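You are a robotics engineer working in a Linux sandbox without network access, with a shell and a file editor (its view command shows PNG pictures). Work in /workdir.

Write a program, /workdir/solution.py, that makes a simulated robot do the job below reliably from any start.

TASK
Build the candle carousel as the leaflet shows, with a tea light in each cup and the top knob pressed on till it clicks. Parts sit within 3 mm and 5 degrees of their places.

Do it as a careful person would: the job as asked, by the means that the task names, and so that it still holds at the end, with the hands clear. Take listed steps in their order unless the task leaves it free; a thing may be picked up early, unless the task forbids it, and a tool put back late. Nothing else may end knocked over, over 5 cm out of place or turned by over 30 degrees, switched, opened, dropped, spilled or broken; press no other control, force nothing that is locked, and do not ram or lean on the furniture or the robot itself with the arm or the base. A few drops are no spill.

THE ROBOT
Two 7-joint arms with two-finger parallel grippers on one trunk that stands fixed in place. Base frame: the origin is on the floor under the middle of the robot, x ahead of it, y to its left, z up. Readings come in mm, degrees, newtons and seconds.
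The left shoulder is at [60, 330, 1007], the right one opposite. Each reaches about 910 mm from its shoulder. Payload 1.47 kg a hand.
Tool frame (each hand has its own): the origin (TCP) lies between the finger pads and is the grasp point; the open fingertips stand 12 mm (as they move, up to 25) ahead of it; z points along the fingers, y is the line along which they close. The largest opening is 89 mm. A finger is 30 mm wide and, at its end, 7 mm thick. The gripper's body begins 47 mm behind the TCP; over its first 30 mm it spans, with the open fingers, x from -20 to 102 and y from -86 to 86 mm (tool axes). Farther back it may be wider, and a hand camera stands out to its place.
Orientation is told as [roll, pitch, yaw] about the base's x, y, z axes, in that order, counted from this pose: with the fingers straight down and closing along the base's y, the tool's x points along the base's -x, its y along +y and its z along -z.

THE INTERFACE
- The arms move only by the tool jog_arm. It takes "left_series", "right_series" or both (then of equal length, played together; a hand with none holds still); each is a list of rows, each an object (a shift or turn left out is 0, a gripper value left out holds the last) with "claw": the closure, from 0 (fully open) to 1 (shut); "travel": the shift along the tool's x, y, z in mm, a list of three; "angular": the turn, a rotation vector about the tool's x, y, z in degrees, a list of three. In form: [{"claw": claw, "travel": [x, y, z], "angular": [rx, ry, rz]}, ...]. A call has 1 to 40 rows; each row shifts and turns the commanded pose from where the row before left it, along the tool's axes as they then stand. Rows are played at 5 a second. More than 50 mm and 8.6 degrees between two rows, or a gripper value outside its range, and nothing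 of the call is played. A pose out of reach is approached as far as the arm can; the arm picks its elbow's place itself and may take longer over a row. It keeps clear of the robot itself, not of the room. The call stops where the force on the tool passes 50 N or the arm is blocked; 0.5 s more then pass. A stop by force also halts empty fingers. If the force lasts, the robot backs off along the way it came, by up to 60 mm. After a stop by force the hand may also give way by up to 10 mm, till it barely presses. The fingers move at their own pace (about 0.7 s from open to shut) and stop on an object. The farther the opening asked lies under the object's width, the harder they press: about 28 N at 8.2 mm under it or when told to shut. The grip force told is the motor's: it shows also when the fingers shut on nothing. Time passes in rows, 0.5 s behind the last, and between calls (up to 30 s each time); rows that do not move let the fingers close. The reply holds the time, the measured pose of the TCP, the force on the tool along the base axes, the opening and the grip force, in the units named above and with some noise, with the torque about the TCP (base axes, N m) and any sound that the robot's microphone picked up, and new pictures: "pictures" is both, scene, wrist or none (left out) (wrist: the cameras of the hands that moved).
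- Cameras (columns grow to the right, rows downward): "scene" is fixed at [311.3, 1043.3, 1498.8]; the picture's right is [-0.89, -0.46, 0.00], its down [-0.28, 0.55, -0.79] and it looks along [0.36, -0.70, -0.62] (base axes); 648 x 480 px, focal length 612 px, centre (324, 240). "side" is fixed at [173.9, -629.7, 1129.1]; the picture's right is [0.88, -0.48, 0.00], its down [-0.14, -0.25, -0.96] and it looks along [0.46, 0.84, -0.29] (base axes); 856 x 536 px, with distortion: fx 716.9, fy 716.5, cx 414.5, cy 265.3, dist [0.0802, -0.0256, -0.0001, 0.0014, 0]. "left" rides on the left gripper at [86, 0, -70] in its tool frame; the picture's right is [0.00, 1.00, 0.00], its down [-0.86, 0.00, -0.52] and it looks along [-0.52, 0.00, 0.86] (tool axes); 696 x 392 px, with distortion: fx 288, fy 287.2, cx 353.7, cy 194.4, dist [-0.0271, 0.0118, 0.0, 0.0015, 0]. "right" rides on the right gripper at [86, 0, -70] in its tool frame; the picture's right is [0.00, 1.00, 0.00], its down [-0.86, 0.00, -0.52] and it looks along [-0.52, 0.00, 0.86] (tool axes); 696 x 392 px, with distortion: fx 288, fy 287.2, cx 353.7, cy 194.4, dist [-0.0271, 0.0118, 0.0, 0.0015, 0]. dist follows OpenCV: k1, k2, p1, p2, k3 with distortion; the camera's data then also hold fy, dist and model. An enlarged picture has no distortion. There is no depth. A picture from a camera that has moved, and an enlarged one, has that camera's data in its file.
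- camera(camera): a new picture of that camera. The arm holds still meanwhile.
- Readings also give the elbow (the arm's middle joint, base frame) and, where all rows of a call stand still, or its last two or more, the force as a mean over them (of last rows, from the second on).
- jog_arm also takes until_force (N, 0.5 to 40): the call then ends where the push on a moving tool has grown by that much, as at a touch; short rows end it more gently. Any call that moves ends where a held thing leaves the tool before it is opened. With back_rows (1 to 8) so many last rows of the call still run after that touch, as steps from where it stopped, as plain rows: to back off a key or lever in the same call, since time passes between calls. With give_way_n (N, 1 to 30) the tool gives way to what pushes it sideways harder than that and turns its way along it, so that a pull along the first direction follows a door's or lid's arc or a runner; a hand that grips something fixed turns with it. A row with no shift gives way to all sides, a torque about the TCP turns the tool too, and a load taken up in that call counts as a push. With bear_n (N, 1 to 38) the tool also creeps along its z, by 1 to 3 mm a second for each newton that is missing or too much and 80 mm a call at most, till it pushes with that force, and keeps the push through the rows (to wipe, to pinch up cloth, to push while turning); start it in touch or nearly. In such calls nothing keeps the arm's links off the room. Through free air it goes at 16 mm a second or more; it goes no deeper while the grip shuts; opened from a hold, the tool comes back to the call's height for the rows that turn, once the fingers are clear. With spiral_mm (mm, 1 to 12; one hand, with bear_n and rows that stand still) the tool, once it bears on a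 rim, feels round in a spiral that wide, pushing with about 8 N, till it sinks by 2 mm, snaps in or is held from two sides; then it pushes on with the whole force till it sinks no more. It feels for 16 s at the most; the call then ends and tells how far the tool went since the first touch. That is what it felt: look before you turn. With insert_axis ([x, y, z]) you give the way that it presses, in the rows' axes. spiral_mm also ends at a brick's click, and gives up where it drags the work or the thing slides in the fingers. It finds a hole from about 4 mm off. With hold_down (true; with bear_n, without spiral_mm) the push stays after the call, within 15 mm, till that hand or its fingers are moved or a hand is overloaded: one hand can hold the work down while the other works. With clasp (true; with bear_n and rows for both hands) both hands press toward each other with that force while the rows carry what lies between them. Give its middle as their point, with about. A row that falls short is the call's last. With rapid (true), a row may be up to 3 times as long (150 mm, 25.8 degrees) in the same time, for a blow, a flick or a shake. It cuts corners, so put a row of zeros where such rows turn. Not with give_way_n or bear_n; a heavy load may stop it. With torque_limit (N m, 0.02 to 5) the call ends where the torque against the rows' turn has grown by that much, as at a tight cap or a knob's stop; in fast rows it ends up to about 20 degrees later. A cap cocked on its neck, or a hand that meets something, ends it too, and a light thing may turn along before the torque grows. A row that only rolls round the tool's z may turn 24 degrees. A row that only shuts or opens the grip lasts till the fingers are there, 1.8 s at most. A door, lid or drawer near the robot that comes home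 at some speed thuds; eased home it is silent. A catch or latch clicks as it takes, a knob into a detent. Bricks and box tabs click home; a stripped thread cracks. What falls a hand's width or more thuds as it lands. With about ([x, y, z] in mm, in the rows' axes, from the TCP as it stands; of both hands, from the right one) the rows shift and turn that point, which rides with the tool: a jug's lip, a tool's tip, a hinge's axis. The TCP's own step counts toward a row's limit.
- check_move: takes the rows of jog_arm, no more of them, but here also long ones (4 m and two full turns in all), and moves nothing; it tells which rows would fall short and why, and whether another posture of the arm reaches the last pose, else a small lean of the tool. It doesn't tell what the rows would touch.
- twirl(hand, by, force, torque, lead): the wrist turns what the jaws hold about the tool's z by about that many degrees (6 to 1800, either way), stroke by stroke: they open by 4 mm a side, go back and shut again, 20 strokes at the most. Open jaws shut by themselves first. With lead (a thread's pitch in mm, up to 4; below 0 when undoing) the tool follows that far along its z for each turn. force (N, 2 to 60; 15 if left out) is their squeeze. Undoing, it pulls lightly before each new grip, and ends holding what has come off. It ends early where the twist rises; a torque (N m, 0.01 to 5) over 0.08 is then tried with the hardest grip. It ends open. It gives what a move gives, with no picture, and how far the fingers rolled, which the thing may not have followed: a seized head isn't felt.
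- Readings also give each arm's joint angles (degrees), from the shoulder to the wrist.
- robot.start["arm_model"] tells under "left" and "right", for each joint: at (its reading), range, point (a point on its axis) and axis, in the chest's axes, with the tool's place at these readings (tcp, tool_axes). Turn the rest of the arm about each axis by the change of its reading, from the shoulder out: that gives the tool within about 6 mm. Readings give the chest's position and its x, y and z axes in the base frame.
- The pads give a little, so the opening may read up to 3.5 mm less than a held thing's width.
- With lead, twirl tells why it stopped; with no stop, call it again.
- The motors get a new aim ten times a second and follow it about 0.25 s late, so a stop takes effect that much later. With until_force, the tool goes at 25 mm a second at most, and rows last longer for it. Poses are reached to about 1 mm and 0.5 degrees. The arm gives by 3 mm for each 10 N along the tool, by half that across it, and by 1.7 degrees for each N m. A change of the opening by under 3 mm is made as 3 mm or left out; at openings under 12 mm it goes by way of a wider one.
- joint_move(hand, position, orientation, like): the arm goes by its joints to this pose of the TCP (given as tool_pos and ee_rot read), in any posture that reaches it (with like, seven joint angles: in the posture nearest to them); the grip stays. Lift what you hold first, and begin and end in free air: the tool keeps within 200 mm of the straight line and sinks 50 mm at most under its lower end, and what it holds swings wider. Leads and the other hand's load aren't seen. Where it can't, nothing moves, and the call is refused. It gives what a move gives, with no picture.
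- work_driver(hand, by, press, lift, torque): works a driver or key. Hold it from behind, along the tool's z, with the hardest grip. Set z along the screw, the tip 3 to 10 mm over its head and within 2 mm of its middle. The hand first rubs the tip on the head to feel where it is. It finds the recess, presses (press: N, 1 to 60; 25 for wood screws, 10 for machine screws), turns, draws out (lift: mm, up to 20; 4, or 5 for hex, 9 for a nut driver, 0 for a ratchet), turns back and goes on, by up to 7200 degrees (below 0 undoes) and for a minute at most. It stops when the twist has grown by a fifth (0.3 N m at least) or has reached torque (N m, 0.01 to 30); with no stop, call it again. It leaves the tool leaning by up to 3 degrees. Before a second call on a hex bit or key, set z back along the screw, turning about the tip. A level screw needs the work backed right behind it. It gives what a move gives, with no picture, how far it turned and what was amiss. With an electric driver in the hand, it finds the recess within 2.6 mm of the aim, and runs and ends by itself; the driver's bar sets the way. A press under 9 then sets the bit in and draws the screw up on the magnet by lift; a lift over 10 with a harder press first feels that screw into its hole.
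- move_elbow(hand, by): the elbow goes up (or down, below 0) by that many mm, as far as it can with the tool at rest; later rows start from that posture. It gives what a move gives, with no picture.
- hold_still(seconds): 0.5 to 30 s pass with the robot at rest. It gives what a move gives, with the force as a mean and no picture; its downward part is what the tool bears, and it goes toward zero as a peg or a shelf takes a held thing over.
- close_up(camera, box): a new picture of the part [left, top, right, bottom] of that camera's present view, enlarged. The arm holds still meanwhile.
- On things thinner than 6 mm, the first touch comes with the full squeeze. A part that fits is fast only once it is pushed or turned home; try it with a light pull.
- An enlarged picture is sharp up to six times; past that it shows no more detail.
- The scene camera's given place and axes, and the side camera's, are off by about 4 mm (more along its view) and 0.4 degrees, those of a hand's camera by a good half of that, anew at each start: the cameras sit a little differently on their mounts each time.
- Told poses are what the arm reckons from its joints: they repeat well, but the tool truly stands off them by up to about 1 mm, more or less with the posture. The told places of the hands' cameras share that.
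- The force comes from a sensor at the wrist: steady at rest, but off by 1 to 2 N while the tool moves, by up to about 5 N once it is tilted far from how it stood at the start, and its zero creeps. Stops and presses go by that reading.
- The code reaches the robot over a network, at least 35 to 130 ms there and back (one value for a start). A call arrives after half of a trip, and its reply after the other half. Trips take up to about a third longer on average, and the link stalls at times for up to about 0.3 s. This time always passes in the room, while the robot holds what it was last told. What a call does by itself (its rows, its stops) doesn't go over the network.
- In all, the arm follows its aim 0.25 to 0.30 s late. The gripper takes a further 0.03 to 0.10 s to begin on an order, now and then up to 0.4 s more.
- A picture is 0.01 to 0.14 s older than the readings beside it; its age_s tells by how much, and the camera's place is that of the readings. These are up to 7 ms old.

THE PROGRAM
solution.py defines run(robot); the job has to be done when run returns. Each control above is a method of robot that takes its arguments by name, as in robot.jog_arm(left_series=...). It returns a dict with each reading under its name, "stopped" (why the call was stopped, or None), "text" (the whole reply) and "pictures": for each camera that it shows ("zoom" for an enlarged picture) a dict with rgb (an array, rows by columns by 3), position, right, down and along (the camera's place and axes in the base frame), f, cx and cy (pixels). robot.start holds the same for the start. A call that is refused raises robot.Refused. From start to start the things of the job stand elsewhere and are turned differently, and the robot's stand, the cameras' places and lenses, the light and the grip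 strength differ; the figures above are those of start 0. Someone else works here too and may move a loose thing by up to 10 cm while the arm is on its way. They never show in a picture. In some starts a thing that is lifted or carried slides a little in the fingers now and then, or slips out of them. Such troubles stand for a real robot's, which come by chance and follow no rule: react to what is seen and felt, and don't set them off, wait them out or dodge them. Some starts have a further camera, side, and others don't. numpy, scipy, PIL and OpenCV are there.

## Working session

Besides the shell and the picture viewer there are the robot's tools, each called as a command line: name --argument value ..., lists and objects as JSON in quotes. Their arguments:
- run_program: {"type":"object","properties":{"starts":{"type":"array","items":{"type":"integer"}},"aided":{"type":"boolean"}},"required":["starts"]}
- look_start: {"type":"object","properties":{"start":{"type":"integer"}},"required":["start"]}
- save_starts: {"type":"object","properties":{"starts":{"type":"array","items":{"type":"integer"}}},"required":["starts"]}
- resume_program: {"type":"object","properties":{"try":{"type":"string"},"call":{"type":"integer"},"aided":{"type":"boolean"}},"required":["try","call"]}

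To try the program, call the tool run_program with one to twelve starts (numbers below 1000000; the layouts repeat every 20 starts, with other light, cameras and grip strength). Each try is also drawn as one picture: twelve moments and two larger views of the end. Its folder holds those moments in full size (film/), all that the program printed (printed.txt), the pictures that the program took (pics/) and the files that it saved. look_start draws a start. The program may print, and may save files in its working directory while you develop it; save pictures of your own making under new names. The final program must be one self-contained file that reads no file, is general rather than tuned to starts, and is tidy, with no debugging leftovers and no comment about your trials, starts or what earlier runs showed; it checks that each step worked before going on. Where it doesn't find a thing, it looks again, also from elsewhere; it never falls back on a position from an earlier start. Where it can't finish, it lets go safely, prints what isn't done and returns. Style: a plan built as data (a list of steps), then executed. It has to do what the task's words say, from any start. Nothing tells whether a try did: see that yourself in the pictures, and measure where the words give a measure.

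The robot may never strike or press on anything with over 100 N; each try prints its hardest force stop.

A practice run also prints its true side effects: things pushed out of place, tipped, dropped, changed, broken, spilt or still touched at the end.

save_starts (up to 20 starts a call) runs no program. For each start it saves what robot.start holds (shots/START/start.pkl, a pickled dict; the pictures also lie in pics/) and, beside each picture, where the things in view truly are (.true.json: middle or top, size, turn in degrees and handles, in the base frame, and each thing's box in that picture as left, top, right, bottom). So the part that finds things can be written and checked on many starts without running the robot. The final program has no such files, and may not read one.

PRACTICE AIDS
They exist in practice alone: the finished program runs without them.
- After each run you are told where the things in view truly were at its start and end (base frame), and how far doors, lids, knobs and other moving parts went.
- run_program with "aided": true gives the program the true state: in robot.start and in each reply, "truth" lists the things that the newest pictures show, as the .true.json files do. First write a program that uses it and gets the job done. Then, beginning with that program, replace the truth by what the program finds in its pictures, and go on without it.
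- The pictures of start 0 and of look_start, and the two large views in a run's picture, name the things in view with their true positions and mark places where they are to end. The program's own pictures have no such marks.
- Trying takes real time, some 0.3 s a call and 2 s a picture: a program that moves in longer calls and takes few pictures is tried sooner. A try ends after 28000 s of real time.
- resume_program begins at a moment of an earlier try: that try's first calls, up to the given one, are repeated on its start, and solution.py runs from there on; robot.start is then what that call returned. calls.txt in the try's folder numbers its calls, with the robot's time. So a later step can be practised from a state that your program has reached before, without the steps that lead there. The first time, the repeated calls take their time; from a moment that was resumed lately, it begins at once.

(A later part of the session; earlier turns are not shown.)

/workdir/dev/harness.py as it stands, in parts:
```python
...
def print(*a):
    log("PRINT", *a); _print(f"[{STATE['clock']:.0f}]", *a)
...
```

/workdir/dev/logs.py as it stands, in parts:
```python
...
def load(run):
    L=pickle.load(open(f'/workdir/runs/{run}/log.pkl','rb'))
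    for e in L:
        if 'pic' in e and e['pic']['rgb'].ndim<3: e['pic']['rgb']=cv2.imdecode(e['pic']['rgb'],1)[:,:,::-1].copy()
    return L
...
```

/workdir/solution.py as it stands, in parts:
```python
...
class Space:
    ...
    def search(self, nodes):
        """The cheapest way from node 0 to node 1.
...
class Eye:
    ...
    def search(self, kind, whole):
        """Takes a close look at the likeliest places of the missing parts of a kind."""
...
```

View /tmp/a.png

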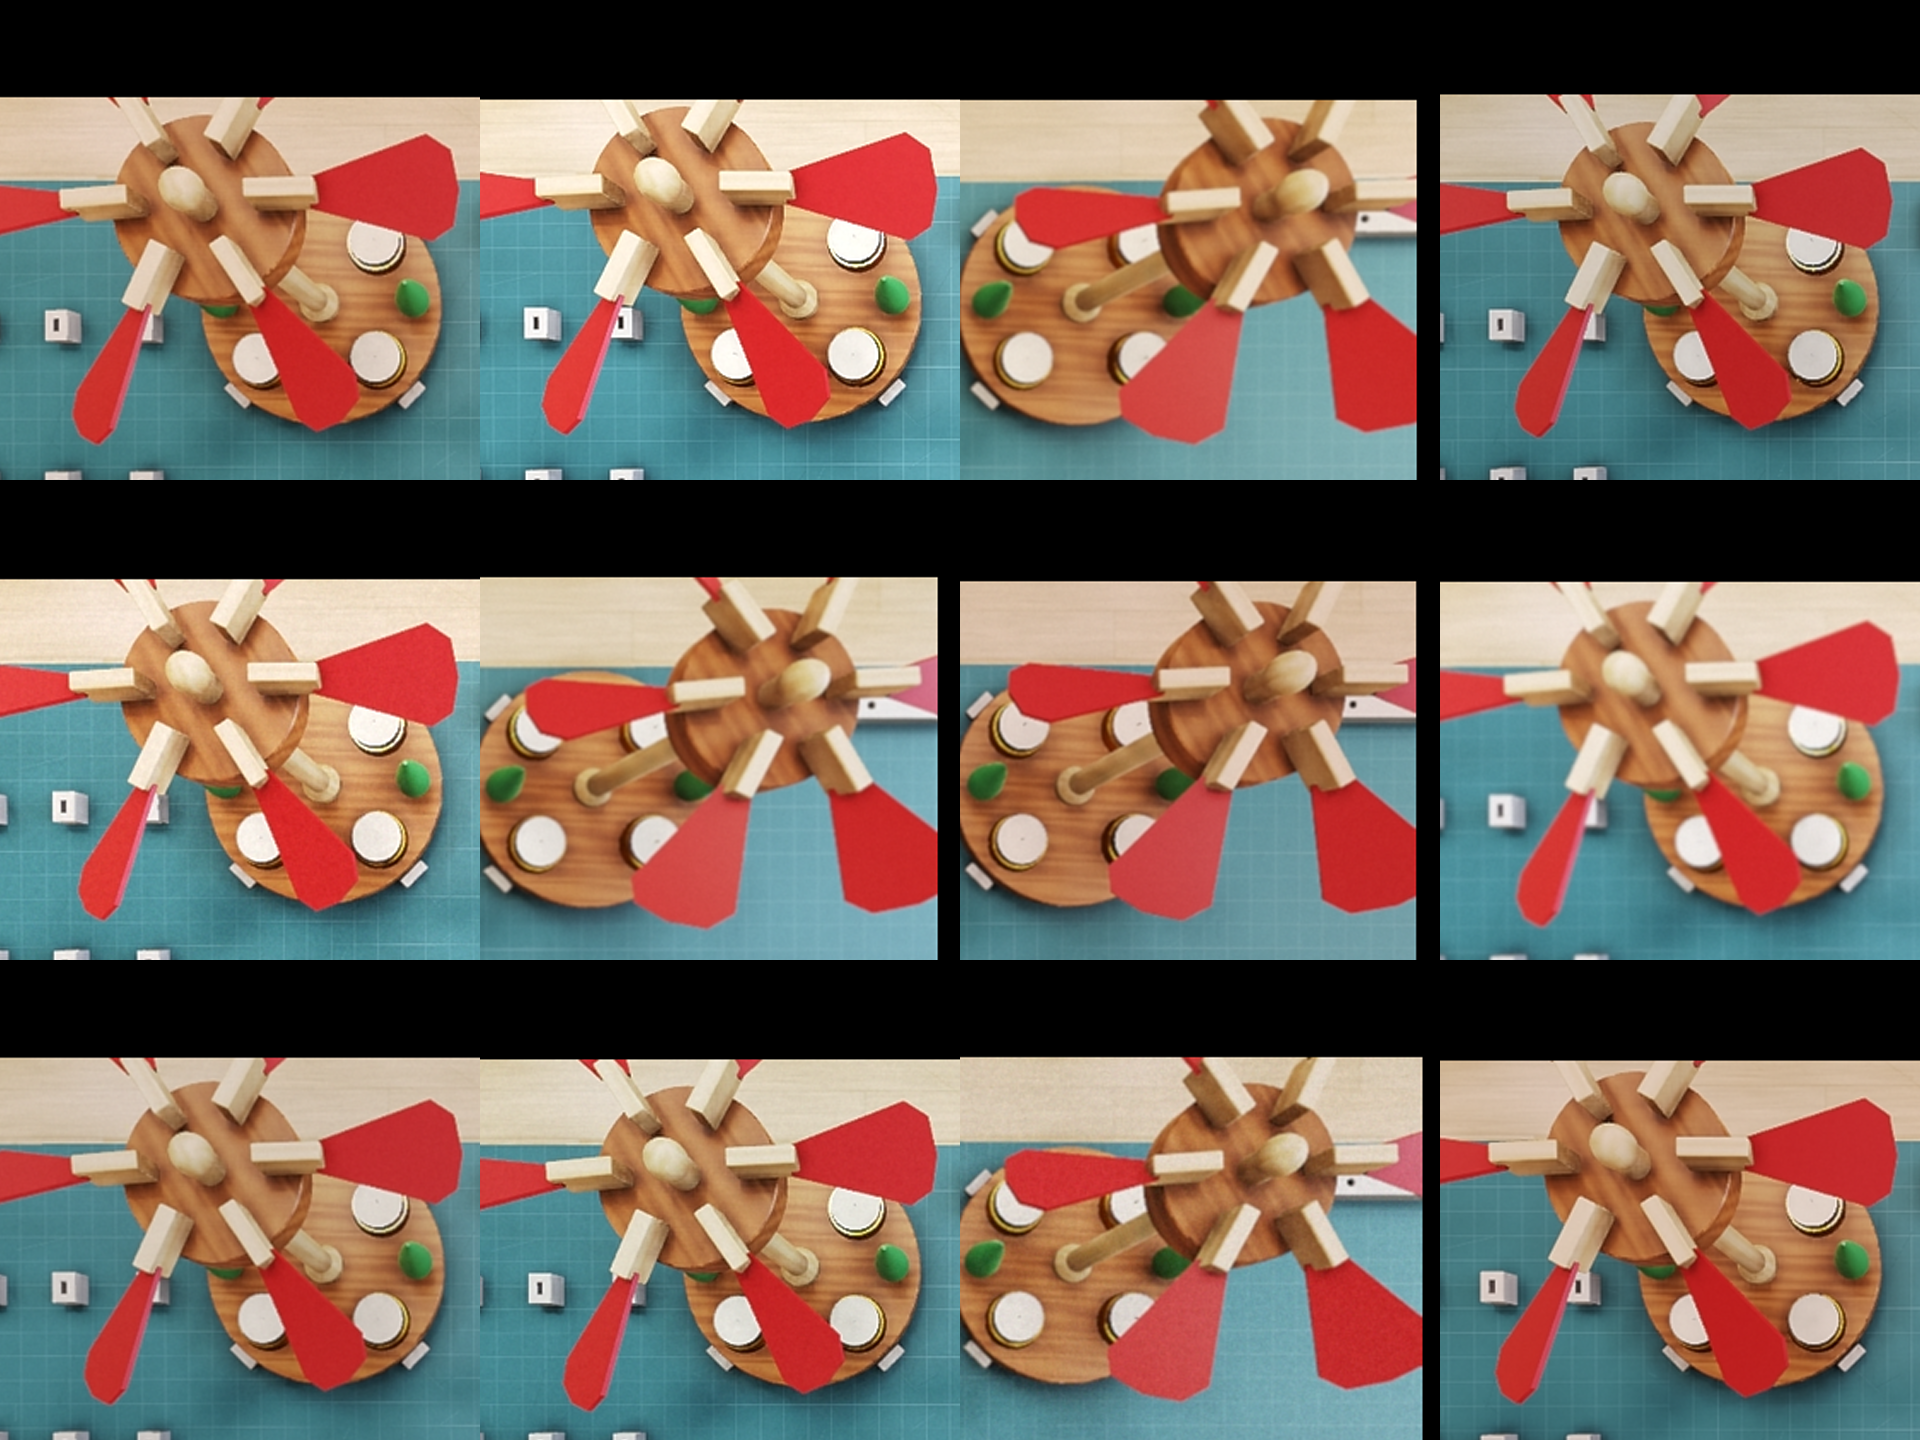

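```bash
cd /workdir/runs; python - <<'E'
import cv2, glob, json, numpy as np, re
rows=[]
for s in (114,117,118,122):
    fs=sorted(glob.glob(f'038_start{s}/pics/*_zoom.json'), key=lambda f:int(re.search(r'/(\d+)_zoom',f)[1]))
    js=[json.load(open(f)) for f in fs]
    fmin=min(j['f'] for j in js)
    wholes=[i for i,j in enumerate(js) if j['f']<fmin*1.01 and j['position'][2]>1050]
    print(s,[fs[i].split('/')[-1] for i in wholes])
    w=wholes[1]
    ims=[cv2.resize(cv2.imread(fs[i].replace('.json','.png')),(600,338)) for i in (w-2,w-1,w)]
    cv2.putText(ims[0],str(s),(4,24),0,0.8,(255,255,255),2); rows.append(np.hstack(ims))
cv2.imwrite('/tmp/a.png',np.vstack(rows))
E
cmp /workdir/solution.py 038_start123/solution.py && echo same file
```

```text
114 ['012_zoom.json', '150_zoom.json', '665_zoom.json']
117 ['012_zoom.json', '345_zoom.json', '661_zoom.json']
118 ['012_zoom.json', '178_zoom.json', '647_zoom.json']
122 ['012_zoom.json', '185_zoom.json', '657_zoom.json']
same file
```

View /tmp/a.png

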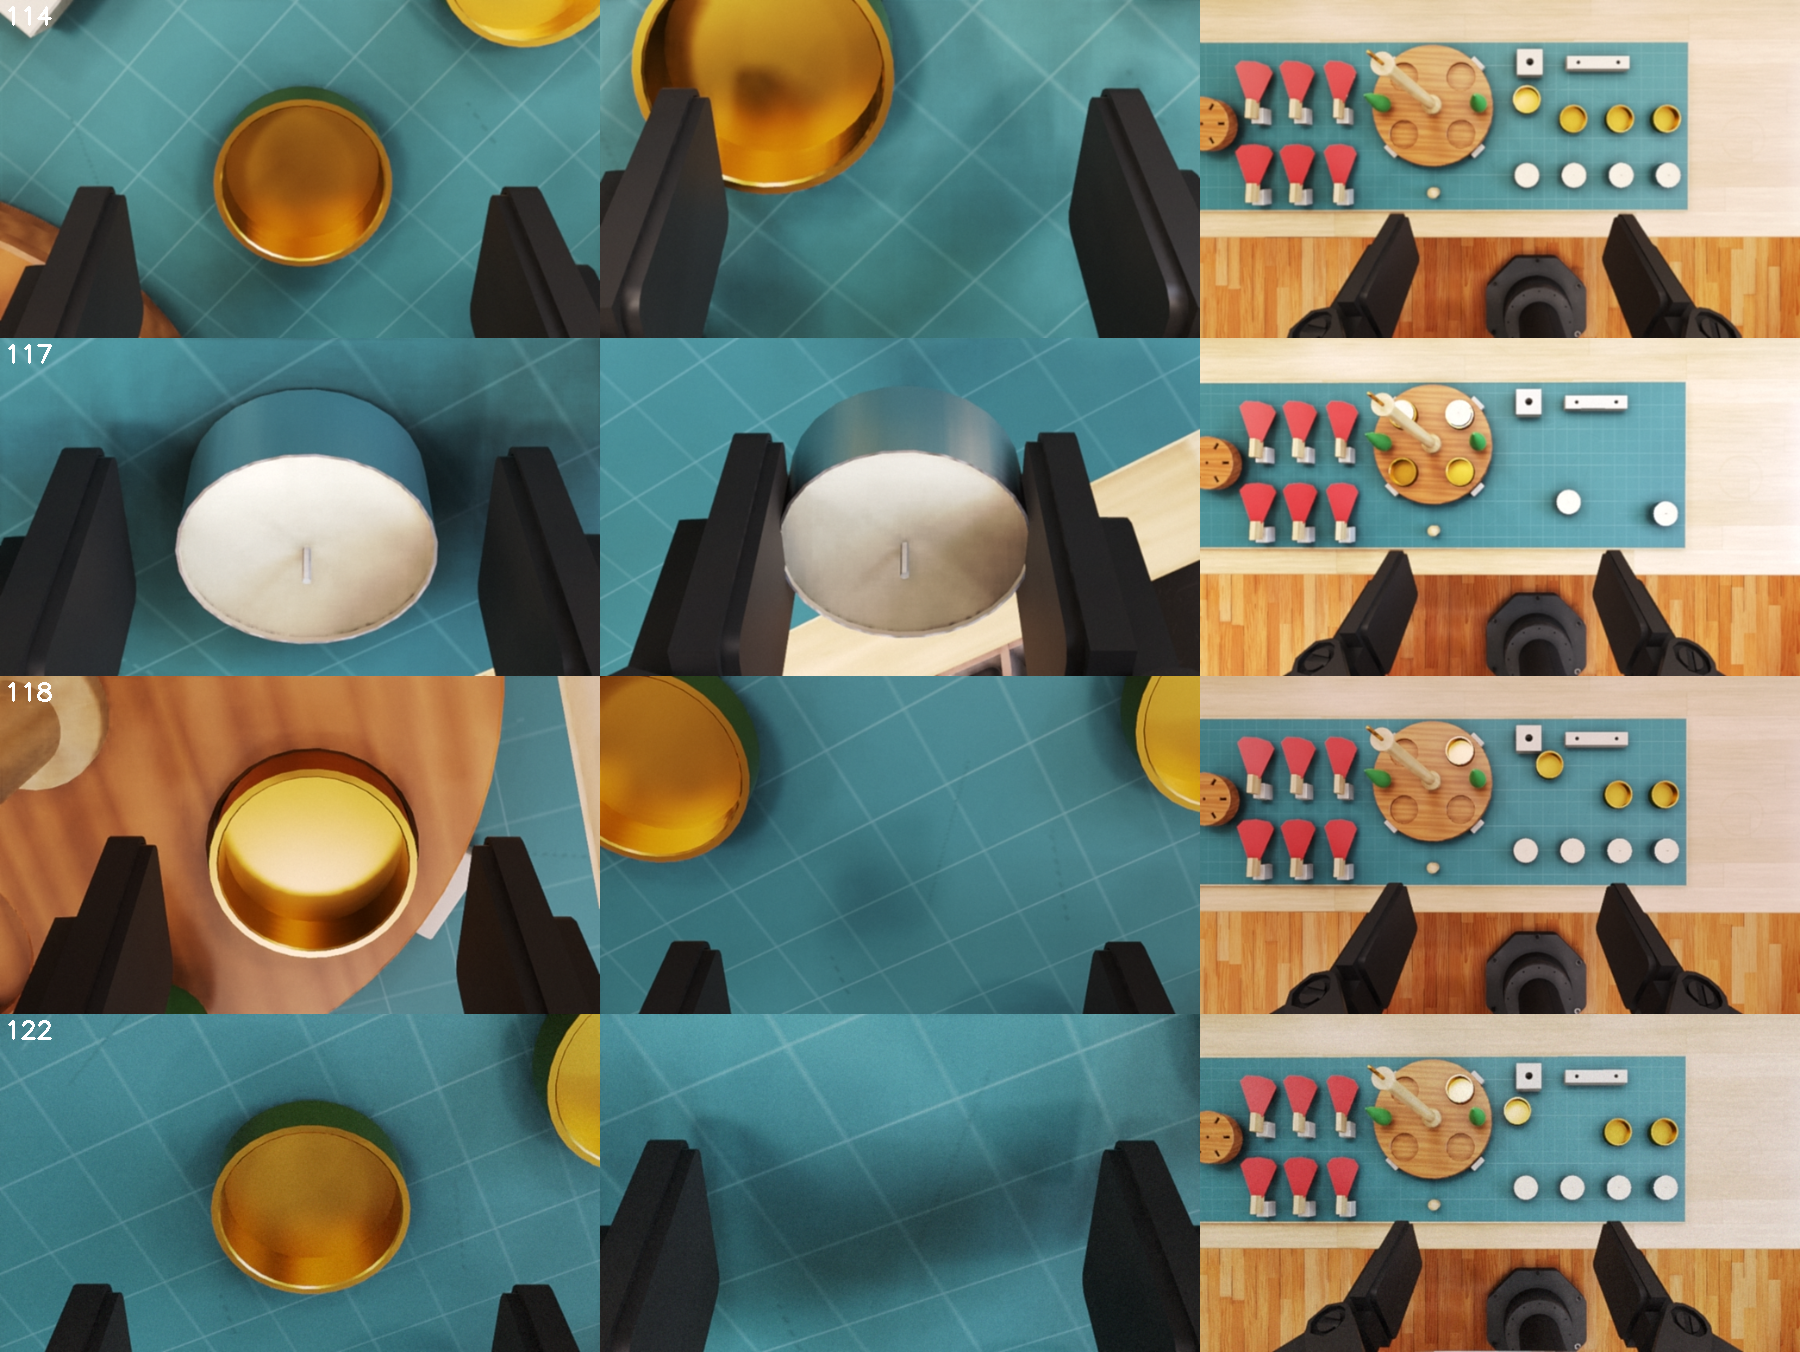

